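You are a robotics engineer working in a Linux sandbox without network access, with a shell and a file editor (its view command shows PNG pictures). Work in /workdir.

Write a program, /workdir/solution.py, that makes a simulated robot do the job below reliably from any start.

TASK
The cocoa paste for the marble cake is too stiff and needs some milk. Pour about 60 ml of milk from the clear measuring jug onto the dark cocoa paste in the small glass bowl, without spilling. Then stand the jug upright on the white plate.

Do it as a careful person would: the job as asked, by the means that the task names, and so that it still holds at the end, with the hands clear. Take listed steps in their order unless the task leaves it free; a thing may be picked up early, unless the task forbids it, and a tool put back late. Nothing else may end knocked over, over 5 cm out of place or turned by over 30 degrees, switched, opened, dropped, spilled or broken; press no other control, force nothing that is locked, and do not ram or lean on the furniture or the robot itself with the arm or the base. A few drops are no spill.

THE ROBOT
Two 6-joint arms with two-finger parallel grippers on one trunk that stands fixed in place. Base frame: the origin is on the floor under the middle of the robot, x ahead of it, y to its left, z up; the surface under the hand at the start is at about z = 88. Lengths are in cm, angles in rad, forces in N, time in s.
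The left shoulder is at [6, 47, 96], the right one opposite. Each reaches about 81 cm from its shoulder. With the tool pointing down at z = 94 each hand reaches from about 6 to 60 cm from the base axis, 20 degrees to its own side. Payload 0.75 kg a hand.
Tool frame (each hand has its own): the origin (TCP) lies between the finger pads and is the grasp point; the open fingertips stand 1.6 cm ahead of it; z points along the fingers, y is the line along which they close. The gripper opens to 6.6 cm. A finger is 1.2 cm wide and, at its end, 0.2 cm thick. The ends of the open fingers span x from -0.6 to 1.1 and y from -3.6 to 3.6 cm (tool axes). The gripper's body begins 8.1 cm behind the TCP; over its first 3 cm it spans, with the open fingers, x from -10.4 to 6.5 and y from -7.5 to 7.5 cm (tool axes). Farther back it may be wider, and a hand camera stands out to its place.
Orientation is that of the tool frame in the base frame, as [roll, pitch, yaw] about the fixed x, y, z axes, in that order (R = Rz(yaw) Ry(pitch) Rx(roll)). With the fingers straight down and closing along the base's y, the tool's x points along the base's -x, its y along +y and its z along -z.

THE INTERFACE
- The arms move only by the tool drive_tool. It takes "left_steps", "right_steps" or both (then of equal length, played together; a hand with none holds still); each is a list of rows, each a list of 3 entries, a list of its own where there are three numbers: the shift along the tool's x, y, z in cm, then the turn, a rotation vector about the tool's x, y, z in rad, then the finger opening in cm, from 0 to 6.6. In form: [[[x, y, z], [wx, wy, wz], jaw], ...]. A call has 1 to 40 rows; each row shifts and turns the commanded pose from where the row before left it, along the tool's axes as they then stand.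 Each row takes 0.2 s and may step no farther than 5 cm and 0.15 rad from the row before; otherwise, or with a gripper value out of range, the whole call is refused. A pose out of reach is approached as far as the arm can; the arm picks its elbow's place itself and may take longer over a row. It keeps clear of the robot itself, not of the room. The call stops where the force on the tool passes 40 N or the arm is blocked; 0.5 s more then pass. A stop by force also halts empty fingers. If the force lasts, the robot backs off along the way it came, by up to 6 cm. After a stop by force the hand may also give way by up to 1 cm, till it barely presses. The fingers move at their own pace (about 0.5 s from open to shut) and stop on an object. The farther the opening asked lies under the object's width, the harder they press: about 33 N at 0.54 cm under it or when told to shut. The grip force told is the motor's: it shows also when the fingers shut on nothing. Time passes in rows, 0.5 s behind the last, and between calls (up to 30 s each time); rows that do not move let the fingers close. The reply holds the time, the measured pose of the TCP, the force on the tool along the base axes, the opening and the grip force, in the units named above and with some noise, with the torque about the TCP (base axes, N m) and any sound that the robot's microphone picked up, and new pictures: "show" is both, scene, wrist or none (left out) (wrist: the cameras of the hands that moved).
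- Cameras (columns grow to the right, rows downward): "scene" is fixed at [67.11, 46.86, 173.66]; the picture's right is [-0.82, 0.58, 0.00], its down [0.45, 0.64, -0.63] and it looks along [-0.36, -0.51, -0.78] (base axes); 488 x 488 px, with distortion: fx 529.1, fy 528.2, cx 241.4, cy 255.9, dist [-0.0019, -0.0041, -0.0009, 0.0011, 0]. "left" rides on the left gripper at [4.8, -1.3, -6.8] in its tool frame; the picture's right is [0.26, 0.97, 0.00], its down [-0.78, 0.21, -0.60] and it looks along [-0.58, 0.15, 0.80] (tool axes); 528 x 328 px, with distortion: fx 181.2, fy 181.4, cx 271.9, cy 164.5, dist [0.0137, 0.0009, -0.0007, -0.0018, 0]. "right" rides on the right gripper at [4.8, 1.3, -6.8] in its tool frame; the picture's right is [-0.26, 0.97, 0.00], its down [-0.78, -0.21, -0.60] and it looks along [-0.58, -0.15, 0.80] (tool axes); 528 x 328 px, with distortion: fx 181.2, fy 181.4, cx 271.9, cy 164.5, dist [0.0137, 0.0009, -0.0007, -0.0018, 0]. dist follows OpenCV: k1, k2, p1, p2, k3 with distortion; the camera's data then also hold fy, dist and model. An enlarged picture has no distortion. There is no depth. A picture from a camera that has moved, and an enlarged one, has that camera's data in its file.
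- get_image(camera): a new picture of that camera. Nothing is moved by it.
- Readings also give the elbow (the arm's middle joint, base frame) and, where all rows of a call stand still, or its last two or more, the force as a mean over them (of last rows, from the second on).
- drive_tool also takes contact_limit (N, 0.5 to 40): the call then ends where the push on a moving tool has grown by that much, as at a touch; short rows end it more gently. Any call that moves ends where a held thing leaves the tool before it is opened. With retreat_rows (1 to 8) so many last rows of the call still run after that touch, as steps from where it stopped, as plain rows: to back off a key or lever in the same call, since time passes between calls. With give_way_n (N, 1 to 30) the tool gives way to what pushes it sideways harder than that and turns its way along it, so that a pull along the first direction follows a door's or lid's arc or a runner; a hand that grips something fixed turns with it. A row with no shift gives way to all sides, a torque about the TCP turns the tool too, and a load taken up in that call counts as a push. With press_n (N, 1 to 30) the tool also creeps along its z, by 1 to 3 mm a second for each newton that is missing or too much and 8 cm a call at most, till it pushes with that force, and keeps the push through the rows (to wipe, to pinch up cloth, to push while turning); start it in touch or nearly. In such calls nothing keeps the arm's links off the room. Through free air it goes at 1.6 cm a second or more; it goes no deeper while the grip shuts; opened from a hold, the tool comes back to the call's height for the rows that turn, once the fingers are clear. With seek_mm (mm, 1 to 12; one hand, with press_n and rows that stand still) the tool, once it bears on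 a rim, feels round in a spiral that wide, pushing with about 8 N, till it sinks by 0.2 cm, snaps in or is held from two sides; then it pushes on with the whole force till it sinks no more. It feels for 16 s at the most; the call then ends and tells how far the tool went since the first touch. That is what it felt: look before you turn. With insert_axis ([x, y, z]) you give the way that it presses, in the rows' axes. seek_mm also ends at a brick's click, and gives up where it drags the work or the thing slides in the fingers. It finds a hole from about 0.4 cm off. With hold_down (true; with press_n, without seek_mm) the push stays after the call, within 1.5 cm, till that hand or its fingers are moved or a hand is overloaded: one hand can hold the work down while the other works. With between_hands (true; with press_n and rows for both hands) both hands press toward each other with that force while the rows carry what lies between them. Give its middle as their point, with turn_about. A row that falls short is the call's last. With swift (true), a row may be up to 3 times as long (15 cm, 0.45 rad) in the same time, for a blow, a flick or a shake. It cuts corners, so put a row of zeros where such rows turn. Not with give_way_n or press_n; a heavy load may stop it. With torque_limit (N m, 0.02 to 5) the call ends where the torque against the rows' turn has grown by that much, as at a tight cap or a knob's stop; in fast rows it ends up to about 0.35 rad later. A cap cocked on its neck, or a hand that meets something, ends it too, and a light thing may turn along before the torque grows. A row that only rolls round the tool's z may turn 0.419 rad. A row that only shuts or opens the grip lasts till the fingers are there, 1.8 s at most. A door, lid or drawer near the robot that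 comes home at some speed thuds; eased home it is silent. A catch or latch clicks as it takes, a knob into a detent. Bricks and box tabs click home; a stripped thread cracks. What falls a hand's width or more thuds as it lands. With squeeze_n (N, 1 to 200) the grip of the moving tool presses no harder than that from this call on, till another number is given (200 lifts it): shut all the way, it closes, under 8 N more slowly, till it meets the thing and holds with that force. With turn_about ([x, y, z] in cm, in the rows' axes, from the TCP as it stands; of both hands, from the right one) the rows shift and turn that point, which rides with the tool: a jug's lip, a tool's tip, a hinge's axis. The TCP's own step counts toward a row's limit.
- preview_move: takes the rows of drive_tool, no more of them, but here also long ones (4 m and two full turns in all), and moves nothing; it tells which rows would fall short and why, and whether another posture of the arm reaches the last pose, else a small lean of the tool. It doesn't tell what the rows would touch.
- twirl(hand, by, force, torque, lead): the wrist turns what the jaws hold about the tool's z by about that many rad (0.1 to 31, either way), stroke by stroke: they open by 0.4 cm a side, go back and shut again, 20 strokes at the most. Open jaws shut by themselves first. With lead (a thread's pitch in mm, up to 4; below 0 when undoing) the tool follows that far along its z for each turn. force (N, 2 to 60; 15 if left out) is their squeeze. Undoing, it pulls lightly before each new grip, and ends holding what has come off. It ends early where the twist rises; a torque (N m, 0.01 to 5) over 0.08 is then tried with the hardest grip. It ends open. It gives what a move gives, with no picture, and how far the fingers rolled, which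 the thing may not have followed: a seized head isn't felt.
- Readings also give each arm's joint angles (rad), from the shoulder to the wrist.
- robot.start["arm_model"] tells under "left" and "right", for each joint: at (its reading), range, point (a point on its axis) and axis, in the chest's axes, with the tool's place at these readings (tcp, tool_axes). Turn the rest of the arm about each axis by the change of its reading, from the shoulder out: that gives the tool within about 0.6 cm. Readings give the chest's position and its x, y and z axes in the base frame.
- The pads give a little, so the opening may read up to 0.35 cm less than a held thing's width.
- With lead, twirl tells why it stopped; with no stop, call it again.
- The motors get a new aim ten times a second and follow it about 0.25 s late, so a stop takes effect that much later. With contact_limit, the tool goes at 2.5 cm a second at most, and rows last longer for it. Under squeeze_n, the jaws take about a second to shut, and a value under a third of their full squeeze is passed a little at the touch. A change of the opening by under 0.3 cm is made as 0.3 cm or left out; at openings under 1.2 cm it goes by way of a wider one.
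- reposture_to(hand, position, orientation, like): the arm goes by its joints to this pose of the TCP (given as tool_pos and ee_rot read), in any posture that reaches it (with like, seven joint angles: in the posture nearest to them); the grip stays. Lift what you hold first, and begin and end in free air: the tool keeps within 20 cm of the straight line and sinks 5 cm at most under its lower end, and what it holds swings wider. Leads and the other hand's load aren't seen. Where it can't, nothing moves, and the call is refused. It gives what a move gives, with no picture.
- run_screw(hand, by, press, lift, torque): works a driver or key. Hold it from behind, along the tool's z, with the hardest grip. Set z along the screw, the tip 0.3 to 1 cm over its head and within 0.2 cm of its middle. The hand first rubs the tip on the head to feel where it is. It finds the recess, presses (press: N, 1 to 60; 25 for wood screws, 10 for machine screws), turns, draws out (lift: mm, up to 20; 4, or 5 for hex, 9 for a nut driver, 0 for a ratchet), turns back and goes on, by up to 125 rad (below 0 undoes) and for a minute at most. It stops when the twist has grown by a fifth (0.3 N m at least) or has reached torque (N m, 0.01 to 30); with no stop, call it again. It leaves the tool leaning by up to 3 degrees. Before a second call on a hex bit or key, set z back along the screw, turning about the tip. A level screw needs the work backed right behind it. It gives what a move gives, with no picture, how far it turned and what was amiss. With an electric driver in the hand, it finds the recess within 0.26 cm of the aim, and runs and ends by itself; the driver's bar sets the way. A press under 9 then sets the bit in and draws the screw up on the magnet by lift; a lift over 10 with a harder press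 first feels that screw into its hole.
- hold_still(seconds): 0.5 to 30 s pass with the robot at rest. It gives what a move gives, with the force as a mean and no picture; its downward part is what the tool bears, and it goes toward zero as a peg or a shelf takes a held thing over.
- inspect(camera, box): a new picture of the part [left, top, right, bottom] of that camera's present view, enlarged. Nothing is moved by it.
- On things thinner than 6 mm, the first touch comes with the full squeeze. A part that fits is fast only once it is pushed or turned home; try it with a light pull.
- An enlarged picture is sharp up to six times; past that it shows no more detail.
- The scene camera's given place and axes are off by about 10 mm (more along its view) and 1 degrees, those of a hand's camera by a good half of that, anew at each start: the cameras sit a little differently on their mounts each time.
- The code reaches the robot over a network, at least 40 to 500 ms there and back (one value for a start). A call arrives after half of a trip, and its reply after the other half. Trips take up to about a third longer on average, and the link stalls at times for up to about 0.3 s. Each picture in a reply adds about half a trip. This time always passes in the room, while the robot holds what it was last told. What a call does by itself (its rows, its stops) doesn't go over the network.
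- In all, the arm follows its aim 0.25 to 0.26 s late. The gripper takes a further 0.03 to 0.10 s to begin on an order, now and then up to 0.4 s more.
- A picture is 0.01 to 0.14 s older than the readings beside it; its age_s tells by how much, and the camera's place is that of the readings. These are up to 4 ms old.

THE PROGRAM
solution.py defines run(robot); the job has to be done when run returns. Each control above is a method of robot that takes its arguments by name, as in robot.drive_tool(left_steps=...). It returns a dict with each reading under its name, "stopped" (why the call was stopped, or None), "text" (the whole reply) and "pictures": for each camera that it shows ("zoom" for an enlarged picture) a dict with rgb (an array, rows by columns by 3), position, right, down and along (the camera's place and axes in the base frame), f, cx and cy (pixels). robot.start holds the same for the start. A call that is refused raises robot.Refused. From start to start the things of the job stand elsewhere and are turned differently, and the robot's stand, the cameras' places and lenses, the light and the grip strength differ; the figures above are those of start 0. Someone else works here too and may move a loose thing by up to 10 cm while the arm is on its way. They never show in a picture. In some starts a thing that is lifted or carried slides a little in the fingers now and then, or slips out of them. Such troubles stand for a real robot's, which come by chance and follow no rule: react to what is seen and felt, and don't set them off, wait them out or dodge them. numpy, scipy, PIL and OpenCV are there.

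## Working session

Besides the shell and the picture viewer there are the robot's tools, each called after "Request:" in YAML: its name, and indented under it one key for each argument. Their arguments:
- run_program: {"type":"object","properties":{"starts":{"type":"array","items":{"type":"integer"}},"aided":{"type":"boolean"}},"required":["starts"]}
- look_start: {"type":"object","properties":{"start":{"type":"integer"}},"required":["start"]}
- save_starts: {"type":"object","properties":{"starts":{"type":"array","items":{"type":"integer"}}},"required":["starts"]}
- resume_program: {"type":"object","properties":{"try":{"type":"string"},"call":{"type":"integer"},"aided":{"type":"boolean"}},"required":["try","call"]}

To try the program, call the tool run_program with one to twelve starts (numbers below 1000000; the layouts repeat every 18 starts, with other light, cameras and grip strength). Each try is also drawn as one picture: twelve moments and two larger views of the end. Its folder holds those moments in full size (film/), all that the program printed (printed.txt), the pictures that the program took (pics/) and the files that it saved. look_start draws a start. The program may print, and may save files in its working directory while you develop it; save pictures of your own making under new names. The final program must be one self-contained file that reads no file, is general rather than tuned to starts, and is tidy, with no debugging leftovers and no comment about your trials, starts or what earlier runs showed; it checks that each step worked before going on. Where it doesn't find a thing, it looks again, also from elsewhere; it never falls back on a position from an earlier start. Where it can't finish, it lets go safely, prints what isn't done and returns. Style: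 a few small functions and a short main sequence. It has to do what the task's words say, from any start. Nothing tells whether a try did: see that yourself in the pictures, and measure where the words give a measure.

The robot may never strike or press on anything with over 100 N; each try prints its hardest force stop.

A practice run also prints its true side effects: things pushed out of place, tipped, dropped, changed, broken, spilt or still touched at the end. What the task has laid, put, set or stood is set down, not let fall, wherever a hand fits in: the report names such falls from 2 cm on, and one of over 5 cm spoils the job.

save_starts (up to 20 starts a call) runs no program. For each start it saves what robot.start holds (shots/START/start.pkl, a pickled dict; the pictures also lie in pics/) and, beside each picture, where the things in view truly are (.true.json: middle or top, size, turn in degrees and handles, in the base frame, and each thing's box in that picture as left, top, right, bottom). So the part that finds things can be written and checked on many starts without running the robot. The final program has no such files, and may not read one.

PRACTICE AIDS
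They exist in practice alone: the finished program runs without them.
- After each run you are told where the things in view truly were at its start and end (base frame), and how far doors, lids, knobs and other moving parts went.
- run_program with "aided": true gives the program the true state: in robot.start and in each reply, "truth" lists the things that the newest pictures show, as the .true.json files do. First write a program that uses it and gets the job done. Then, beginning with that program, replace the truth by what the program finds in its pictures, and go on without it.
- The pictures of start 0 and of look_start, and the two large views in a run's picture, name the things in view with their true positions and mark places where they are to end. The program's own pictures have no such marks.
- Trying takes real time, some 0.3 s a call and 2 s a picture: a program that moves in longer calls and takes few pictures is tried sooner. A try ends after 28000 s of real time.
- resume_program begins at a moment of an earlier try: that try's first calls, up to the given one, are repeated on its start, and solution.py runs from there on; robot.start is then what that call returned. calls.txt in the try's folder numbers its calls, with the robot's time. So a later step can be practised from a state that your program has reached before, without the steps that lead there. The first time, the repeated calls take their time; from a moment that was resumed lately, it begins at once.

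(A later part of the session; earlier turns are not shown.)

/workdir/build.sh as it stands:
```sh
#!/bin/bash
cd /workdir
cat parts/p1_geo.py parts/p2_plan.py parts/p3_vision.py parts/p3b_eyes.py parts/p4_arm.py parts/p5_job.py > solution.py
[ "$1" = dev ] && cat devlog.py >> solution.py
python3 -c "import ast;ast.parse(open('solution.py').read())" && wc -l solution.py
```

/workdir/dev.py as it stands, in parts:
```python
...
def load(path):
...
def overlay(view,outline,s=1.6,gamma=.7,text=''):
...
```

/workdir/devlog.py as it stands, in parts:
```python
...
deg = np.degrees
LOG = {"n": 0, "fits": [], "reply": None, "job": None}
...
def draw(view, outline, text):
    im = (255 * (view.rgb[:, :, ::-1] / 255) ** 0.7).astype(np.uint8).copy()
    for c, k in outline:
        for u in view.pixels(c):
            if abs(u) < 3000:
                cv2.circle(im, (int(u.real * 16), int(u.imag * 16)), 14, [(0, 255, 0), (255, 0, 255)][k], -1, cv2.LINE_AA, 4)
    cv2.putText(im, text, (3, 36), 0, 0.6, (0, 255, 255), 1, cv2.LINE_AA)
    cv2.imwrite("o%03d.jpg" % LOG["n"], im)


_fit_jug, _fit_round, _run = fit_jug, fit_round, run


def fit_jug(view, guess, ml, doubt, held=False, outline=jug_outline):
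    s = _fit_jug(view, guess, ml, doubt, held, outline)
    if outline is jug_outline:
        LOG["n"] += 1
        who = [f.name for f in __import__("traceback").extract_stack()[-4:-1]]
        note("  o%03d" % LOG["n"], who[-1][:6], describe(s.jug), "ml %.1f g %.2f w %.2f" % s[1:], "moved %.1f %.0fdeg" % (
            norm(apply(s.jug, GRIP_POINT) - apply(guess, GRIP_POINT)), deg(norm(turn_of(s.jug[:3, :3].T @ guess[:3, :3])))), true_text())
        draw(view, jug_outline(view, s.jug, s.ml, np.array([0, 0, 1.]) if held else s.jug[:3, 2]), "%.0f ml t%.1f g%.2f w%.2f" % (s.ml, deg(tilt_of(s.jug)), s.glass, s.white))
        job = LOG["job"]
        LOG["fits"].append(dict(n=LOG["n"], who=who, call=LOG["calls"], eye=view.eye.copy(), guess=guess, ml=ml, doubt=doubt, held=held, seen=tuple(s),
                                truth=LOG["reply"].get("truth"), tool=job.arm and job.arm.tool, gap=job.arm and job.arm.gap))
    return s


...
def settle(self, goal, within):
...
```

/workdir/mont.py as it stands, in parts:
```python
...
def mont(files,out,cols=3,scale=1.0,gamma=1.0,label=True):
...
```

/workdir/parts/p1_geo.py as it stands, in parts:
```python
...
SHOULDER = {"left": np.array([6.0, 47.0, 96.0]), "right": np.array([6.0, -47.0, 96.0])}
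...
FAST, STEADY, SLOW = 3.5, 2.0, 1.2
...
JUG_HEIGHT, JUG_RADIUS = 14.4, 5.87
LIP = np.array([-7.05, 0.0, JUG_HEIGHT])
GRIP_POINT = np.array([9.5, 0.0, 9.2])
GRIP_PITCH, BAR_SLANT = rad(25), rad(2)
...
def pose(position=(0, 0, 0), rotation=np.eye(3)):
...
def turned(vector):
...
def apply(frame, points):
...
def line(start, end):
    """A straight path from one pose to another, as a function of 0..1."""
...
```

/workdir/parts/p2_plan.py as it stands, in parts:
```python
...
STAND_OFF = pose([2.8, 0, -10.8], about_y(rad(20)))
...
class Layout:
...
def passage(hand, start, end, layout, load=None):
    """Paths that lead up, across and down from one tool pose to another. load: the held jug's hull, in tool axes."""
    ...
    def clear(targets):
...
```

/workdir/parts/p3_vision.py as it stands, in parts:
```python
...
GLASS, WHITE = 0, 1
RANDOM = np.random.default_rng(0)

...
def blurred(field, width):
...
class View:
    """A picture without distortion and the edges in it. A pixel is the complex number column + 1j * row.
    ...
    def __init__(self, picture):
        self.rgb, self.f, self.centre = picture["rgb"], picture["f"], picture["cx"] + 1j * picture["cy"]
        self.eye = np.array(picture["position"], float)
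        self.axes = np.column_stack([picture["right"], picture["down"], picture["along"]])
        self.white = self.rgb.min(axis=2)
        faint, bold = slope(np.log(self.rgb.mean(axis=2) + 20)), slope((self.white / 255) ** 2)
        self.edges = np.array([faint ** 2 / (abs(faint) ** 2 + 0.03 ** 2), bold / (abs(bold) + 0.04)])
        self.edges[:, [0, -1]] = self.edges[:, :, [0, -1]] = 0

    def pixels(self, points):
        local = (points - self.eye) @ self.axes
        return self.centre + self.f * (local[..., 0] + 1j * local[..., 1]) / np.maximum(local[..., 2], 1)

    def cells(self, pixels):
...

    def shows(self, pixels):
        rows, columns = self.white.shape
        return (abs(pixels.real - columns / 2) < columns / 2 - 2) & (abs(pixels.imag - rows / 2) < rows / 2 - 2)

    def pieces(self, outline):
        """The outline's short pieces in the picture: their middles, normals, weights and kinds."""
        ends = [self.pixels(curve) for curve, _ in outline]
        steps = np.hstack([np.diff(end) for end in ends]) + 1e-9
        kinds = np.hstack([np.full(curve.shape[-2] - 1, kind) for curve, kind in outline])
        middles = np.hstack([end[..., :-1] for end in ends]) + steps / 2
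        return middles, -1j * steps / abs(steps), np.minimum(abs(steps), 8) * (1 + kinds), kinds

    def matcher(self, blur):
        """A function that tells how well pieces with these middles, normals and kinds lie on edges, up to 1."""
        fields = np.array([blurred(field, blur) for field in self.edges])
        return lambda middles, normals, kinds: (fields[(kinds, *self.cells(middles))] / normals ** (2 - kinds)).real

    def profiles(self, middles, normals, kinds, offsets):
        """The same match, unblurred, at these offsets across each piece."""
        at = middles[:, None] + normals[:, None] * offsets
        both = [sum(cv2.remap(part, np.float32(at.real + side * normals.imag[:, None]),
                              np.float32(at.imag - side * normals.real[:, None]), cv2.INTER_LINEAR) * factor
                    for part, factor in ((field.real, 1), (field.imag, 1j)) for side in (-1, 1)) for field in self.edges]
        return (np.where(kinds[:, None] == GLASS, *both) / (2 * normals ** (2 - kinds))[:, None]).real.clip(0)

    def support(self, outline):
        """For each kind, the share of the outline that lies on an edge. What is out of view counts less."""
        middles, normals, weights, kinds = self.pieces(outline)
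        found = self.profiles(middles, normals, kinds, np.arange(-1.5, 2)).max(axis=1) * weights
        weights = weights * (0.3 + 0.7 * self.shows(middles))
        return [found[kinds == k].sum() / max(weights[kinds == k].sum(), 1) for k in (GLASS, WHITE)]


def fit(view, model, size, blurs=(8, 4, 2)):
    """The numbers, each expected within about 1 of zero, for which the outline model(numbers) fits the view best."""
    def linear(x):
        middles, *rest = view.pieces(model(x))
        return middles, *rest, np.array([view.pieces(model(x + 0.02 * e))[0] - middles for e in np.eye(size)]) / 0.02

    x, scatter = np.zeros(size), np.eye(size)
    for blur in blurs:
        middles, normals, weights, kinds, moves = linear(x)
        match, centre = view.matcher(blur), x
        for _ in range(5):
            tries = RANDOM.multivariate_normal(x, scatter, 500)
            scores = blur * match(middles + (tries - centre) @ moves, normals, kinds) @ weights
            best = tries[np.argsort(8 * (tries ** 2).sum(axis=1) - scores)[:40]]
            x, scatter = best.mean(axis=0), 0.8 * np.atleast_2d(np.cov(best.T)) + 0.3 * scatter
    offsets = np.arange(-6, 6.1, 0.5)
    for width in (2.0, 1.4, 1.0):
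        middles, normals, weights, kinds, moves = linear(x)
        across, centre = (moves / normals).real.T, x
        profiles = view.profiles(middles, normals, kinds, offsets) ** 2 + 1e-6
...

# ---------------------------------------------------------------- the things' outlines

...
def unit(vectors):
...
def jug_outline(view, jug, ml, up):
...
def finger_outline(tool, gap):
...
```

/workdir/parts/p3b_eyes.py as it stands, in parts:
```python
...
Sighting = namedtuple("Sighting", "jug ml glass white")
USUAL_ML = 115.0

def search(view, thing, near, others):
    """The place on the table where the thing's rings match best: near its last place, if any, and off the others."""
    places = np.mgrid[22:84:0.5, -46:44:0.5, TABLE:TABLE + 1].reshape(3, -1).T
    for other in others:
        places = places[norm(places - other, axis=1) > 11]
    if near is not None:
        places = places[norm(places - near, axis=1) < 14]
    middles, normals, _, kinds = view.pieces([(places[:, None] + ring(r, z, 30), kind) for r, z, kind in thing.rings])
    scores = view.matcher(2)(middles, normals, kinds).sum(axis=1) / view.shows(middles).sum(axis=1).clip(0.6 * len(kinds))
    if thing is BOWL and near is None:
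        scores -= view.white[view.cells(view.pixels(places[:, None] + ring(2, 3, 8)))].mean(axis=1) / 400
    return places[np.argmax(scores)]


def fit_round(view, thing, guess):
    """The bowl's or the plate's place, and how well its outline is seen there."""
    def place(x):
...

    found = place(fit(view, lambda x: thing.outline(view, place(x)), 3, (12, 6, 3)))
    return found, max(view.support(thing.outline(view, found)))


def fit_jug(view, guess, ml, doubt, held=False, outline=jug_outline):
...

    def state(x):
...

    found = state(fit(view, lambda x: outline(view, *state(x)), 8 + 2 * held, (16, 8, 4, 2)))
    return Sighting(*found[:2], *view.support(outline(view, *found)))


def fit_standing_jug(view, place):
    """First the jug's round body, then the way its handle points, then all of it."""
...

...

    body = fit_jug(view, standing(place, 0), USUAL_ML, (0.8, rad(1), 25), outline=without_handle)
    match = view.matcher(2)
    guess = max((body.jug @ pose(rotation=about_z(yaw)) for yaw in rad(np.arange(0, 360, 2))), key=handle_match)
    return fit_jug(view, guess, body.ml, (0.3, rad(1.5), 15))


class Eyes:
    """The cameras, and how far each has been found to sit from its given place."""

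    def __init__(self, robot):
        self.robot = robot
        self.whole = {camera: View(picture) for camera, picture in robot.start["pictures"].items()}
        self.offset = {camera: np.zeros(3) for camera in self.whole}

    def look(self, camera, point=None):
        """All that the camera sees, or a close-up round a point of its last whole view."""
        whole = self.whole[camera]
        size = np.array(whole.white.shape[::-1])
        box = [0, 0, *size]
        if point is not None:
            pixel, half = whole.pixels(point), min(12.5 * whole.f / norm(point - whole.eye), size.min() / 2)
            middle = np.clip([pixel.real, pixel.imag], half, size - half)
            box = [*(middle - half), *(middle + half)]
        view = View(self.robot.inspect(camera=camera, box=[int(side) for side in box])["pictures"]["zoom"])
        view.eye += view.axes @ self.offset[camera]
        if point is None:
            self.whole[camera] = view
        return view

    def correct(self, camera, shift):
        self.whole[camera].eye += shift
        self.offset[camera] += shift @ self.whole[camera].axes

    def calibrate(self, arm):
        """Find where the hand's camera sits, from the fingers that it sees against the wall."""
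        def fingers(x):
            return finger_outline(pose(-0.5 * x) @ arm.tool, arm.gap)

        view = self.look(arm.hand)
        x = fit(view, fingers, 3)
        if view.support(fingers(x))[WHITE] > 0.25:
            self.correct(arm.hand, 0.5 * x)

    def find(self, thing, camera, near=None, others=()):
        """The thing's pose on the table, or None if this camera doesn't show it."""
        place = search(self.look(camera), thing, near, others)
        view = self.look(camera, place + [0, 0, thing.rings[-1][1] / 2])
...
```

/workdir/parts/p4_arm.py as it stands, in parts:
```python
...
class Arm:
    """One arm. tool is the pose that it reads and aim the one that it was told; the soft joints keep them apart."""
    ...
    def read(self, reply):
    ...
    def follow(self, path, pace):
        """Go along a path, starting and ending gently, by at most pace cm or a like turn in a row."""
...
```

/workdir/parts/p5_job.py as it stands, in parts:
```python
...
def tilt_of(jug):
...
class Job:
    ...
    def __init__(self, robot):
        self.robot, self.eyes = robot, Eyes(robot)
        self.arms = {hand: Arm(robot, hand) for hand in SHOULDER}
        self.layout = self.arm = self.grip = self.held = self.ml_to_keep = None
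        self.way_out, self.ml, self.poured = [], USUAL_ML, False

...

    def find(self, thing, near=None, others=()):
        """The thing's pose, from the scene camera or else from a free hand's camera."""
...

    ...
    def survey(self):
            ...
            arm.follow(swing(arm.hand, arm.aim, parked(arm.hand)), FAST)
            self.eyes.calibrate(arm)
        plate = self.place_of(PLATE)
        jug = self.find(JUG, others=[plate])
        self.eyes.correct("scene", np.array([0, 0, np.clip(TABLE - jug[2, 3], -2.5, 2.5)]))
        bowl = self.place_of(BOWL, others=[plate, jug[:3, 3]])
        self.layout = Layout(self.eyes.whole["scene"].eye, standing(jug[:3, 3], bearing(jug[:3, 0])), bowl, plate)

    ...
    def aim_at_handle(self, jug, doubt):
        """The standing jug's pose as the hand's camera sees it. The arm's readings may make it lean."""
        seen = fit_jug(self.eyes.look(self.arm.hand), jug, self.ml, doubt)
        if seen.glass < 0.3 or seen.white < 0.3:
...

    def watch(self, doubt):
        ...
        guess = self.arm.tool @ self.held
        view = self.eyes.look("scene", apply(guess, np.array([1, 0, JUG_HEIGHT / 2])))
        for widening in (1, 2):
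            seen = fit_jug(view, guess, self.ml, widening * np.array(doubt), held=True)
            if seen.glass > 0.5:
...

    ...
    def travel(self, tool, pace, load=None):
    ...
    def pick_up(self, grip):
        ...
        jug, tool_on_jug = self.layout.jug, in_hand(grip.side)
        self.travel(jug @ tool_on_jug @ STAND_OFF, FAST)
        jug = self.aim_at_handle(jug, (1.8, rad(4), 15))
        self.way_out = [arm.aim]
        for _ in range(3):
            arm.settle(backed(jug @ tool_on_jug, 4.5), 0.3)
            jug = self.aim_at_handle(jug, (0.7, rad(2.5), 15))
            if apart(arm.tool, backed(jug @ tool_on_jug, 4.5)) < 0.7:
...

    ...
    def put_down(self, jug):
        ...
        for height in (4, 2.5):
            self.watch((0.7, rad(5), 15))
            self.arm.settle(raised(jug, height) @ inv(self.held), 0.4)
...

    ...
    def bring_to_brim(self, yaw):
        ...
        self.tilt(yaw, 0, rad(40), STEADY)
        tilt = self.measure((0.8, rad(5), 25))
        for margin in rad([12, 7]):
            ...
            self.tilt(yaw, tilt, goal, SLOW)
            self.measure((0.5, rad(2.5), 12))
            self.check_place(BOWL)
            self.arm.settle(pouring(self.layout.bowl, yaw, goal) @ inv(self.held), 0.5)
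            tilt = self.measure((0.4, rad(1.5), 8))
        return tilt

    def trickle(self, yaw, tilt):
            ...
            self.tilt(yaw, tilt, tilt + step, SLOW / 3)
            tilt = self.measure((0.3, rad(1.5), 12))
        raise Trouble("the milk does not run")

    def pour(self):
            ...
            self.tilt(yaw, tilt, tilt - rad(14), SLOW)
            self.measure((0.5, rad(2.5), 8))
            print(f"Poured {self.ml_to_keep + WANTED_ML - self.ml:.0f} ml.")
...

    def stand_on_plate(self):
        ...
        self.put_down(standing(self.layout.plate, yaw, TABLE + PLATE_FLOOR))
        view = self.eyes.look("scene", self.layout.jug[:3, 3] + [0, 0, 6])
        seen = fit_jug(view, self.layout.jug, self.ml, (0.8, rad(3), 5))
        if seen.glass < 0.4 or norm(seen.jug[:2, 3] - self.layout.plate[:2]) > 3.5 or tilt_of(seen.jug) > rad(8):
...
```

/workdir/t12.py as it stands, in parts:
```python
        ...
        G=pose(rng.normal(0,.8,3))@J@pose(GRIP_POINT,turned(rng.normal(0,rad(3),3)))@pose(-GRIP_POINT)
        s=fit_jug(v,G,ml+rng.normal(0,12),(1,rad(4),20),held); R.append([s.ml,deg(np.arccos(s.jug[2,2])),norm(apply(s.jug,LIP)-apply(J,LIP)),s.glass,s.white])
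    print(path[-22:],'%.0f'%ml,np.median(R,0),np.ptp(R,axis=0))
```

View /workdir/m.png

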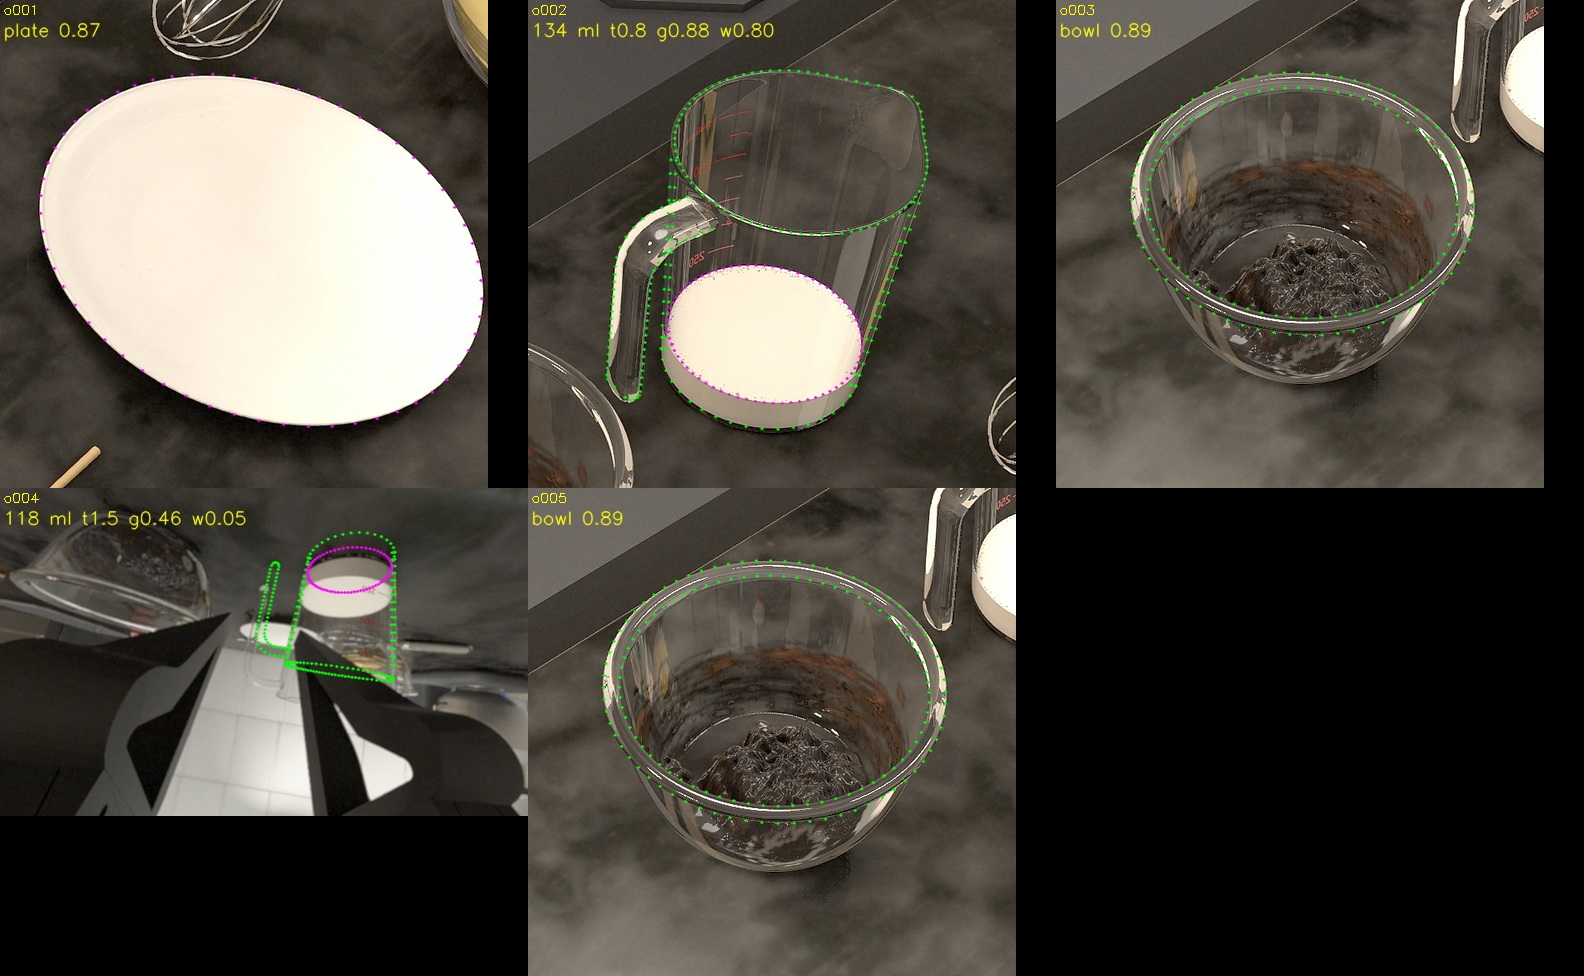

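```bash
cd /workdir && python3 - <<'E'
s=open('/workdir/parts/p3_vision.py').read()
a=s.index("        self.edges[:, [0, -1]]"); b=s.index("    def pixels")
s=s[:a]+'''        self.clear = np.pad(np.ones(np.subtract(self.white.shape, 2)), 1)

    def hide(self, corners):
        """Leave out what lies within this outline in the picture."""
        polygon = np.int32(np.column_stack([corners.real, corners.imag]))
        cv2.polylines(cv2.fillPoly(self.clear, [polygon], 0), [polygon], True, 0, int(self.f / 30))

'''+s[b:]
a=s.index("    def shows"); b=s.index("    def pieces")
s=s[:a]+s[b:]
a=s.index("    def matcher"); b=s.index("# ---------------------------------------------------------------- the things' outlines")
s=s[:a]+'''    def matcher(self, blur):
        """A function that tells how near to edges pieces with these middles, normals and kinds lie, up to 1."""
        if blur not in self.fields:
            fields = np.array([blurred(field * self.clear, blur) for field in self.edges]) * blur
            self.fields[blur] = fields / np.hypot(abs(fields), 1.2)
        return lambda middles, normals, kinds: (self.fields[blur][(kinds, *self.cells(middles))] / normals ** (2 - kinds)).real

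    def profiles(self, middles, normals, kinds, offsets):
        """How well the pieces lie on edges when moved across by these offsets, up to 1."""
        at = middles[:, None] + normals[:, None] * offsets
        both = [sum(cv2.remap(part, np.float32(at.real + side * normals.imag[:, None]),
                              np.float32(at.imag - side * normals.real[:, None]), cv2.INTER_LINEAR) * factor
                    for part, factor in ((field.real, 1), (field.imag, 1j)) for side in (-1, 1)) for field in self.edges]
        match = np.where(kinds[:, None] == GLASS, *both) / (2 * normals ** (2 - kinds))[:, None]
        return match.real.clip(0) * self.clear[self.cells(at)]

    def support(self, outline):
        """For each kind, the share of the outline that lies on an edge. What is hidden counts less."""
        middles, normals, weights, kinds = self.pieces(outline)
        found = self.profiles(middles, normals, kinds, np.arange(-1.5, 2)).max(axis=1) * weights
        weights = weights * (0.3 + 0.7 * self.clear[self.cells(middles)])
        return [found[kinds == k].sum() / max(weights[kinds == k].sum(), 1) for k in (GLASS, WHITE)]


def linearised(view, model, x):
    """The pieces of the outline model(x), and how their middles move with each number of x."""
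    middles, *rest = view.pieces(model(x))
    return middles, *rest, np.array([view.pieces(model(x + 0.02 * e))[0] - middles for e in np.eye(len(x))]) / 0.02


def rough_fit(view, model, x, blurs):
    """Draw random tries and keep the best, on ever less blurred edges."""
    scatter = np.eye(len(x))
    for blur in blurs:
        middles, normals, weights, kinds, moves = linearised(view, model, x)
        match, centre = view.matcher(blur), x
        weights = weights * (1 + kinds * blur / WHITE_BLUR)
        for _ in range(4):
            tries = RANDOM.multivariate_normal(x, scatter, 500)
            scores = match(middles + (tries - centre) @ moves, normals, kinds) @ weights
            best = tries[np.argsort(8 * (tries ** 2).sum(axis=1) - scores)[:40]]
            x, scatter = best.mean(axis=0), 0.8 * np.cov(best.T) + 0.3 * scatter
    return x


def fine_fit(view, model, x):
    """Pull each piece of the outline toward the edge beside it, by least squares."""
    offsets = np.arange(-6, 6.1, 0.5)
    for width in (2.0, 1.4, 1.0):
        middles, normals, weights, kinds, moves = linearised(view, model, x)
        across, centre = (moves / normals).real.T, x
        profiles = view.profiles(middles, normals, kinds, offsets) ** 2 + 1e-6
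        for _ in range(12):
            near = profiles * np.exp(-0.5 * ((offsets - (across @ (x - centre))[:, None]) / width) ** 2) + 1e-12
            trust = 0.1 * weights * near.sum(axis=1) / width ** 3
            aims = near @ offsets / near.sum(axis=1) + across @ centre
            x = np.linalg.solve(across.T * trust @ across + np.eye(len(x)), across.T @ (trust * aims))
    return x


def fit(view, model, size):
    """The numbers, each expected within about 1 of zero, for which the outline model(numbers) fits the view best."""
    def score(x):
        middles, normals, weights, kinds = view.pieces(model(x))
        return view.profiles(middles, normals, kinds, np.arange(-1, 1.1, 0.5)).max(axis=1) ** 2 @ weights - 5 * x @ x

    return max((fine_fit(view, model, rough_fit(view, model, np.zeros(size), blurs)) for blurs in SCHEDULES), key=score)


'''+s[b:]
s=s.replace("RANDOM = np","SCHEDULES, WHITE_BLUR = ((20, 10, 5, 2.5), (10, 5, 2.5), (5, 5, 2.5)), 8\nRANDOM = np")
s=s.replace("        self.white = self.rgb.min(axis=2)\n","        self.white, self.fields = self.rgb.min(axis=2), {}\n")
open('/workdir/parts/p3_vision.py','w').write(s)

s=open('/workdir/parts/p3b_eyes.py').read()
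s=s.replace("view.shows(middles).sum(axis=1).clip(0.6 * len(kinds))","seen.clip(0.6 * len(kinds))")
s=s.replace("    scores = view.matcher(2)","    seen = view.clear[view.cells(middles)].sum(axis=1)\n    scores = view.matcher(2)")
s=s.replace(", 3, (12, 6, 3)))",", 3))").replace(", 8 + 2 * held, (16, 8, 4, 2)))",", 8 + 2 * held))")
a=s.index("def fit_jug"); b=s.index("def fit_standing_jug")
s=s[:a]+'''def fit_jug(view, guess, ml, doubt, held=False, outline=jug_outline):
    """A sighting of the jug near the guess. Unless it is held, its milk is taken to lie flat in it."""
    def state(x):
        turn = pose(GRIP_POINT, turned(rad(doubt.degrees) * x[3:6])) @ pose(-GRIP_POINT)
        jug = pose(x[:3] * [doubt.level, doubt.level, doubt.height]) @ guess @ turn
        return jug, ml + doubt.ml * x[6], unit(np.r_[0.012 * x[7:], 1]) if held else jug[:3, 2]

    found = state(fit(view, lambda x: outline(view, *state(x)), 7 + 2 * held))
    return Sighting(*found[:2], *view.support(outline(view, *found)))


'''+s[b:]
s=s.replace("USUAL_ML = 115.0",'Doubt = namedtuple("Doubt", "level height degrees ml")\nUSUAL_ML = 115.0')
s=s.replace("(0.8, rad(1), 25)","Doubt(1.2, 1.2, 1, 25)").replace("(0.3, rad(1.5), 15)","Doubt(0.5, 0.5, 1.5, 15)")
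a=s.index("class Eyes"); b=s.index("    def find")
s=s[:a]+'''class Eyes:
    """The cameras. offset: how far each has been found to sit from its given place, in its own axes."""

    def __init__(self, robot, arms):
        self.robot, self.arms = robot, arms
        self.first = {camera: View(picture) for camera, picture in robot.start["pictures"].items()}
        self.first_tool = {hand: arm.tool for hand, arm in arms.items()}
        self.offset = {camera: np.zeros(3) for camera in self.first}

    def box(self, camera, point):
        """The part of the camera's picture that shows a jug's length round the point; all of it if there is none."""
        view = self.first[camera]
        size = np.array(view.white.shape[::-1])
        if point is None:
            return 0, 0, *size
        if camera in self.arms:
            point = apply(self.first_tool[camera] @ inv(self.arms[camera].tool), point)
        point = point - view.axes @ self.offset[camera]
        pixel, half = view.pixels(point), min(12.5 * view.f / norm(point - view.eye), size.min() / 2)
        middle = np.clip([pixel.real, pixel.imag], half, size - half)
        return *(middle - half), *(middle + half)

    def picture(self, camera, point=None):
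        reply = self.robot.inspect(camera=camera, box=[int(side) for side in self.box(camera, point)])
        view = View(reply["pictures"]["zoom"])
        view.eye += view.axes @ self.offset[camera]
        return view

    def look(self, camera, point=None):
        """All that the camera sees, or a close-up round the point, without the hand's own fingers."""
        view = self.picture(camera, point)
        if camera in self.arms:
            for curve, _ in finger_outline(self.arms[camera].tool, self.arms[camera].gap):
                edge = view.pixels(curve)
                view.hide(np.r_[edge[0] + 60 * (edge[0] - edge[1]), edge, edge[-1] + 60 * (edge[-1] - edge[-2])])
        return view

    def correct_scene(self, shift):
        self.offset["scene"] += shift @ self.first["scene"].axes

    def calibrate(self, hand):
        """Find where the hand's camera sits, from the fingers that it sees against the wall."""
        def fingers(x):
            return finger_outline(pose(-0.5 * x) @ self.arms[hand].tool, self.arms[hand].gap)

        view = self.picture(hand)
        x = fit(view, fingers, 3)
        if view.support(fingers(x))[WHITE] > 0.25:
            self.offset[hand] += 0.5 * x @ view.axes

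'''+s[b:]
open('/workdir/parts/p3b_eyes.py','w').write(s)

s=open('/workdir/parts/p5_job.py').read()
s=s.replace('''        self.robot, self.eyes = robot, Eyes(robot)
        self.arms = {hand: Arm(robot, hand) for hand in SHOULDER}
''','''        self.arms = {hand: Arm(robot, hand) for hand in SHOULDER}
        self.eyes = Eyes(robot, self.arms)
''')
s=s.replace("self.eyes.calibrate(arm)","self.eyes.calibrate(arm.hand)").replace('self.eyes.correct("scene", ','self.eyes.correct_scene(').replace('self.eyes.whole["scene"]','self.eyes.first["scene"]')
s=s.replace("self.eyes.look(self.arm.hand), jug","self.eyes.look(self.arm.hand, apply(jug, MIDDLE)), jug").replace("np.array([1, 0, JUG_HEIGHT / 2])","MIDDLE")
s=s.replace("widening * np.array(doubt)","Doubt(*np.multiply(doubt, widening))")
for a,b in (("(1.8, rad(4), 15)","Doubt(1.8, 0.8, 3, 15)"),("(0.7, rad(2.5), 15)","Doubt(0.7, 0.7, 2.5, 15)"),("(0.7, rad(5), 15)","Doubt(0.7, 0.7, 5, 15)"),("(0.8, rad(5), 25)","Doubt(0.8, 0.8, 5, 25)"),
  ("(0.5, rad(2.5), 12)","Doubt(0.5, 0.5, 2.5, 12)"),("(0.4, rad(1.5), 8)","Doubt(0.4, 0.4, 1.5, 8)"),("(0.3, rad(1.5), 12)","Doubt(0.3, 0.3, 1.5, 12)"),("(0.5, rad(2.5), 8)","Doubt(0.5, 0.5, 2.5, 8)"),("(0.8, rad(3), 5)","Doubt(1, 0.5, 3, 5)")):
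    assert a in s,a; s=s.replace(a,b)
s=s.replace("self.layout.jug[:3, 3] + [0, 0, 6]","apply(self.layout.jug, MIDDLE)")
open('/workdir/parts/p5_job.py','w').write(s)
s=open('/workdir/parts/p1_geo.py').read()
s=s.replace("GRIP_POINT = np","MIDDLE = np.array([1.0, 0.0, JUG_HEIGHT / 2])\nGRIP_POINT = np")
open('/workdir/parts/p1_geo.py','w').write(s)
s=open('/workdir/devlog.py').read()
s=s.replace("doubt=doubt,","doubt=tuple(doubt), clear=np.packbits(view.clear > 0),")
s=s.replace("    for c, k in outline:\n        for u","    im[view.clear == 0] //= np.array([1, 2, 2], np.uint8)\n    for c, k in outline:\n        for u")
open('/workdir/devlog.py','w').write(s)
E
sed -i 's/(1,rad(4),20)/Doubt(.8,.8,4,20)/' t12.py; cat >> t12.py <<'E'
F=pickle.load(open('runs/013_start11/fits.pkl','rb')); out=[]
for f in F:
    if f['who'][-1]=='aim_at_handle':
        v=View(load('runs/013_start11/pics/%03d_zoom'%f['call'])); v.eye=f['eye']
        for curve,_ in finger_outline(f['tool'],f['gap']):
            edge=v.pixels(curve); v.hide(np.r_[edge[0] + 60 * (edge[0] - edge[1]), edge, edge[-1] + 60 * (edge[-1] - edge[-2])])
        for k in range(3):
            t0=time.time(); s=fit_jug(v,f['guess'],115,Doubt(1.8,.8,3,15)); print(s.jug[:3,3],deg(tilt_of(s.jug)),s[1:],time.time()-t0)
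        v.rgb[v.clear==0,2]=128; out.append(overlay(v,jug_outline(v,s.jug,s.ml,s.jug[:3,2]),1.5))
mont(out,'m.png',2)
E
python3 t12.py
```

```text
[[128.17  96.74  94.11 132.72 123.12 127.05  97.57 102.15 130.16 105.74 132.19 132.7   90.56 123.88 127.02 139.64 131.68 126.65]
 [  1.05   1.     0.97   0.47   0.81   1.5    0.74   0.75   0.35   0.74   1.41   1.12   0.45   0.58   1.44   1.42   1.55   1.37]
 [  0.38   0.26   0.39  -0.32  -0.76  -0.6   -0.91  -1.    -0.06  -1.02  -0.59   0.19  -0.11  -0.23   2.09   0.46  -0.55   1.71]
 [  0.81   0.86   0.89   0.85   0.76   0.85   0.83   0.9    0.89   0.76   0.78   0.89   0.78   0.89   0.89   0.85   0.83   0.83]
 [  0.6    0.81   0.79   0.8    0.75   0.67   0.74   0.67   0.76   0.81   0.73   0.83   0.73   0.63   0.78   0.61   0.68   0.67]]
[[128.55  98.44  95.84 130.74 125.47 124.31  94.01 102.29 133.93 107.61 130.99 131.59  91.1  124.82 128.04 124.87 135.78 125.54]
 [  0.78   0.93   0.66   0.68   0.77   1.74   0.98   0.63   0.31   0.38   1.45   1.05   0.38   0.74   1.07   1.19   1.56   1.42]
 [  0.26   0.36   0.26  -0.27  -0.7   -0.51  -0.69  -1.15   0.04  -0.89  -0.58   0.14  -0.22  -0.18   2.06   1.06  -0.53   1.74]
 [  0.82   0.87   0.89   0.85   0.78   0.85   0.83   0.9    0.89   0.78   0.78   0.89   0.78   0.89   0.89   0.83   0.83   0.83]
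 [  0.59   0.81   0.77   0.8    0.75   0.68   0.74   0.65   0.76   0.81   0.74   0.84   0.72   0.64   0.78   0.68   0.71   0.67]]
8_start9/pics/022_zoom 104 [104.43  66.92   0.71   0.86   0.77] [0.14 0.02 0.05 0.   0.  ]
8_start9/pics/028_zoom 96 [100.04  70.23   0.68   0.86   0.74] [1.68 0.03 0.22 0.   0.01]
8_start9/pics/034_zoom 78 [83.3  72.69  0.77  0.85  0.76] [1.26 0.03 0.17 0.   0.  ]
8_start9/pics/040_zoom 57 [58.39 74.93  0.9   0.85  0.74] [1.05 0.02 0.18 0.01 0.01]
8_start9/pics/046_zoom 41 [41.56 76.79  0.7   0.84  0.75] [1.67 0.15 2.27 0.05 0.  ]
8_start9/pics/052_zoom 27 [26.8  78.71  0.41  0.86  0.76] [0.15 0.01 0.09 0.   0.  ]
8_start9/pics/058_zoom 15 [14.95 80.85  0.36  0.84  0.76] [16.2   0.65  0.97  0.01  0.51]
8_start9/pics/064_zoom 5 [ 5.39 83.24  1.34  0.81  0.77] [14.57  0.12  0.76  0.    0.19]
9_start5/pics/007_zoom 124 [136.15   1.21   0.14   0.6    0.74] [9.85 1.74 0.35 0.02 0.05]
9_start5/pics/012_zoom 117 [127.93   1.76   0.51   0.5    0.7 ] [28.27  1.88  1.2   0.13  0.29]
9_start5/pics/016_zoom 106 [120.23   3.96   0.5    0.35   0.4 ] [81.44  5.58  1.56  0.06  0.2 ]Traceback (most recent call last):
  File "/workdir/t12.py", line 21, in <module>
    v=View(load('runs/013_start11/pics/%03d_zoom'%f['call'])); v.eye=f['eye']
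           ~~~~^^^^^^^^^^^^^^^^^^^^^^^^^^^^^^^^^^^^^^^^^^^^^
  File "/workdir/dev.py", line 7, in load
    d=json.load(open(path+'.json')); d['rgb']=cv2.imread(path+'.png')[:,:,::-1].copy()
                ~~~~^^^^^^^^^^^^^^
FileNotFoundError: [Errno 2] No such file or directory: 'runs/013_start11/pics/016_zoom.json'
```

View /workdir/m.png

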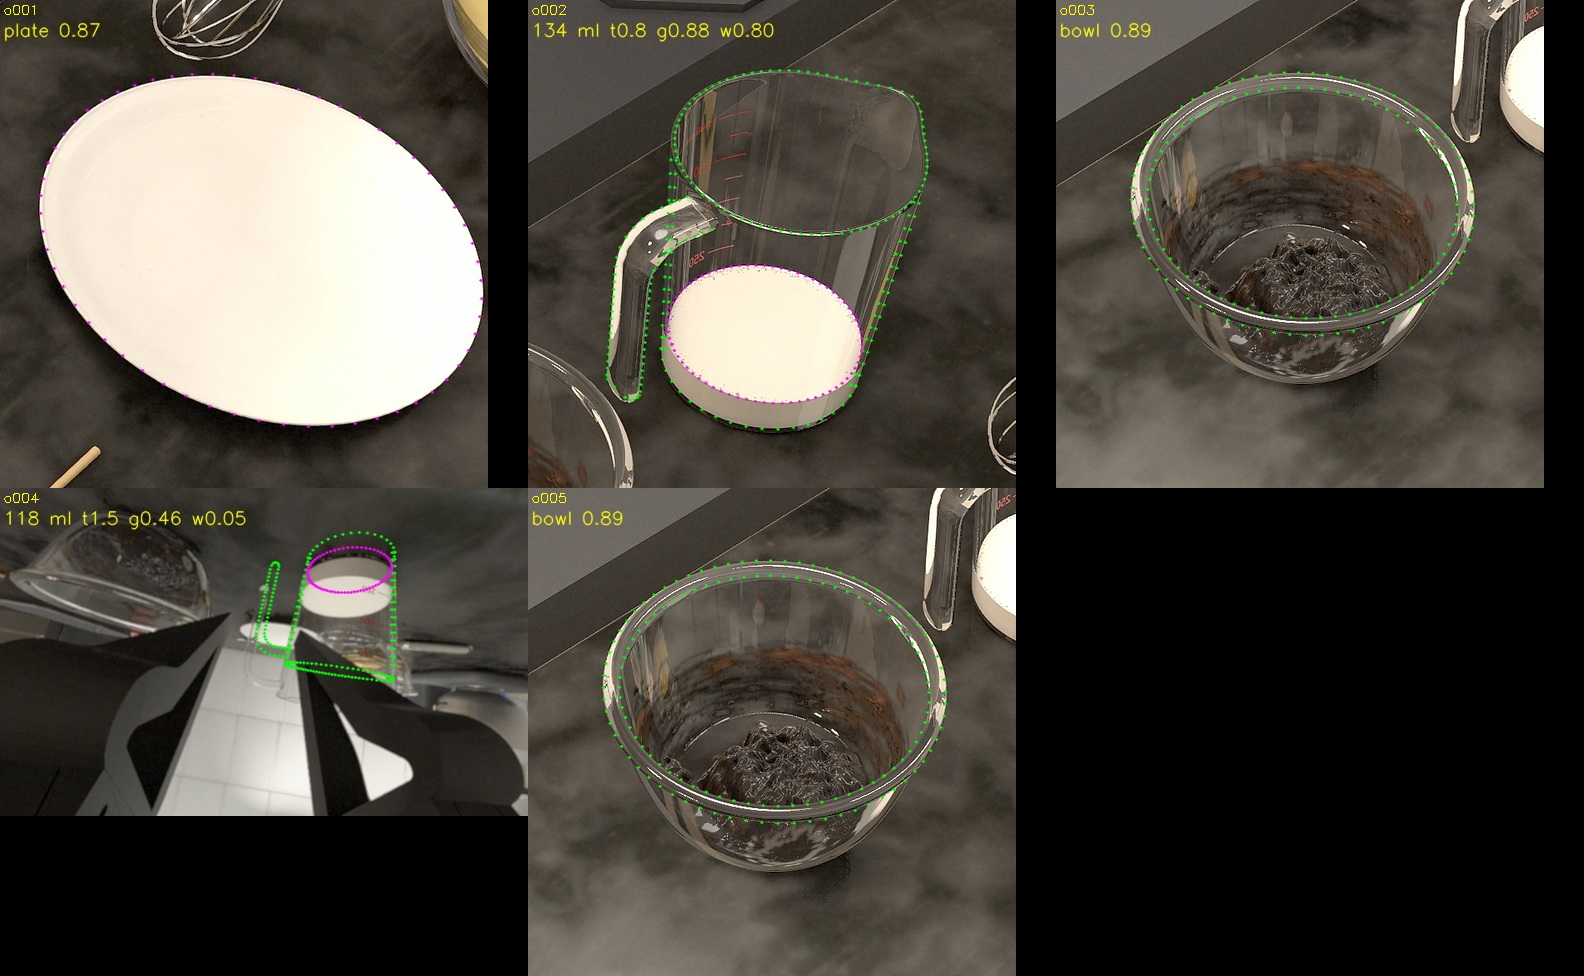

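```bash
cd /workdir && python3 - <<'E'
s=open('/workdir/parts/p5_job.py').read()
old=s[s.index("        self.travel(jug @ tool_on_jug @ STAND_OFF, FAST)"):s.index("        for _ in range(3):\n            arm.settle(backed")]
new='''        for path in passage(arm.hand, arm.aim, jug @ tool_on_jug @ STAND_OFF, self.layout)[:2]:
            arm.follow(path, FAST)
        jug = self.aim_at_handle(jug, Doubt(2, 1, 3, 15))
        arm.follow(line(arm.aim, jug @ tool_on_jug @ STAND_OFF), STEADY)
        self.way_out = [arm.aim]
        jug = self.aim_at_handle(jug, Doubt(0.9, 0.7, 2.5, 15))
'''
s=s.replace(old,new)
open('/workdir/parts/p5_job.py','w').write(s)
s=open('/workdir/devlog.py').read()
s=s.replace('call=LOG["calls"], eye=view.eye.copy(),','pic=packed(view),')
s=s.replace("_fit_jug, _fit_round, _run =",'''def packed(view):
    return dict(png=cv2.imencode(".png", view.rgb)[1], position=view.eye.copy(), right=view.axes[:, 0], down=view.axes[:, 1], along=view.axes[:, 2],
                f=view.f, cx=view.centre.real, cy=view.centre.imag, clear=np.packbits(view.clear > 0))


_fit_jug, _fit_round, _run =''').replace("doubt=tuple(doubt), clear=np.packbits(view.clear > 0),","doubt=tuple(doubt),")
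open('/workdir/devlog.py','w').write(s)
E
cat >> dev.py <<'E'
def unpack(f):
    p=dict(f['pic']); p['rgb']=cv2.imdecode(p['png'],1); v=View(p); v.clear=np.unpackbits(p['clear'])[:v.clear.size].reshape(v.clear.shape).astype(float); return v
def fits(pattern):
    for d in sorted(glob.glob('/workdir/runs/'+pattern+'/fits.pkl')):
        for f in pickle.load(open(d,'rb')): f['run']=d.split('/')[-2]; yield f
E
./build.sh dev
```

```text
1133 solution.py
```

Request:
run_program:
  starts: [11]
  aided: true

```text
start 11: the program ran to its end; ended at 186 s after 98 calls; force stops 0; side effects: none; picture: runs/014_start11/film.png
truly, at the start (base frame, cm): measuring jug middle [40.3, 14.3, 95.2], turned -98.0 degrees; small glass bowl middle [40.2, -6.8, 92.5], turned -172.0 degrees; side plate middle [64.0, 11.0, 89.0], turned -90.0 degrees; whisk middle [53.5, 31.0, 90.7], turned -87.0 degrees; oven glove middle [35.7, -81.9, 89.4], turned -86.0 degrees; pastry brush middle [63.0, -49.5, 88.6], turned -2.0 degrees; loaf tin middle [65.5, -39.5, 91.5], turned 2.0 degrees
truly, at the end (base frame, cm): measuring jug middle [63.0, 10.1, 95.9], turned -149.0 degrees; small glass bowl middle [40.2, -6.8, 92.5], turned -172.0 degrees; side plate middle [64.0, 11.0, 89.0], turned -90.0 degrees; oven glove middle [35.7, -81.9, 89.4], turned -86.0 degrees; kitchen scale tare button middle [41.6, 69.2, 89.9], slid to -0.0 (shut 0.0, open 0.2); kitchen scale middle [50.0, 75.0, 88.9], turned -88.0 degrees
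truly, parts that move: kitchen scale tare button slides from 0 (shut) to 2 (open) mm: -0 at the start, -0 to -0 on the way, -0 at the end; baking cupboard drawer slides from 0 (shut) to 475 (open) mm: 0 at the start, 0 to 0 on the way, 0 at the end
Poured 60 ml.
```

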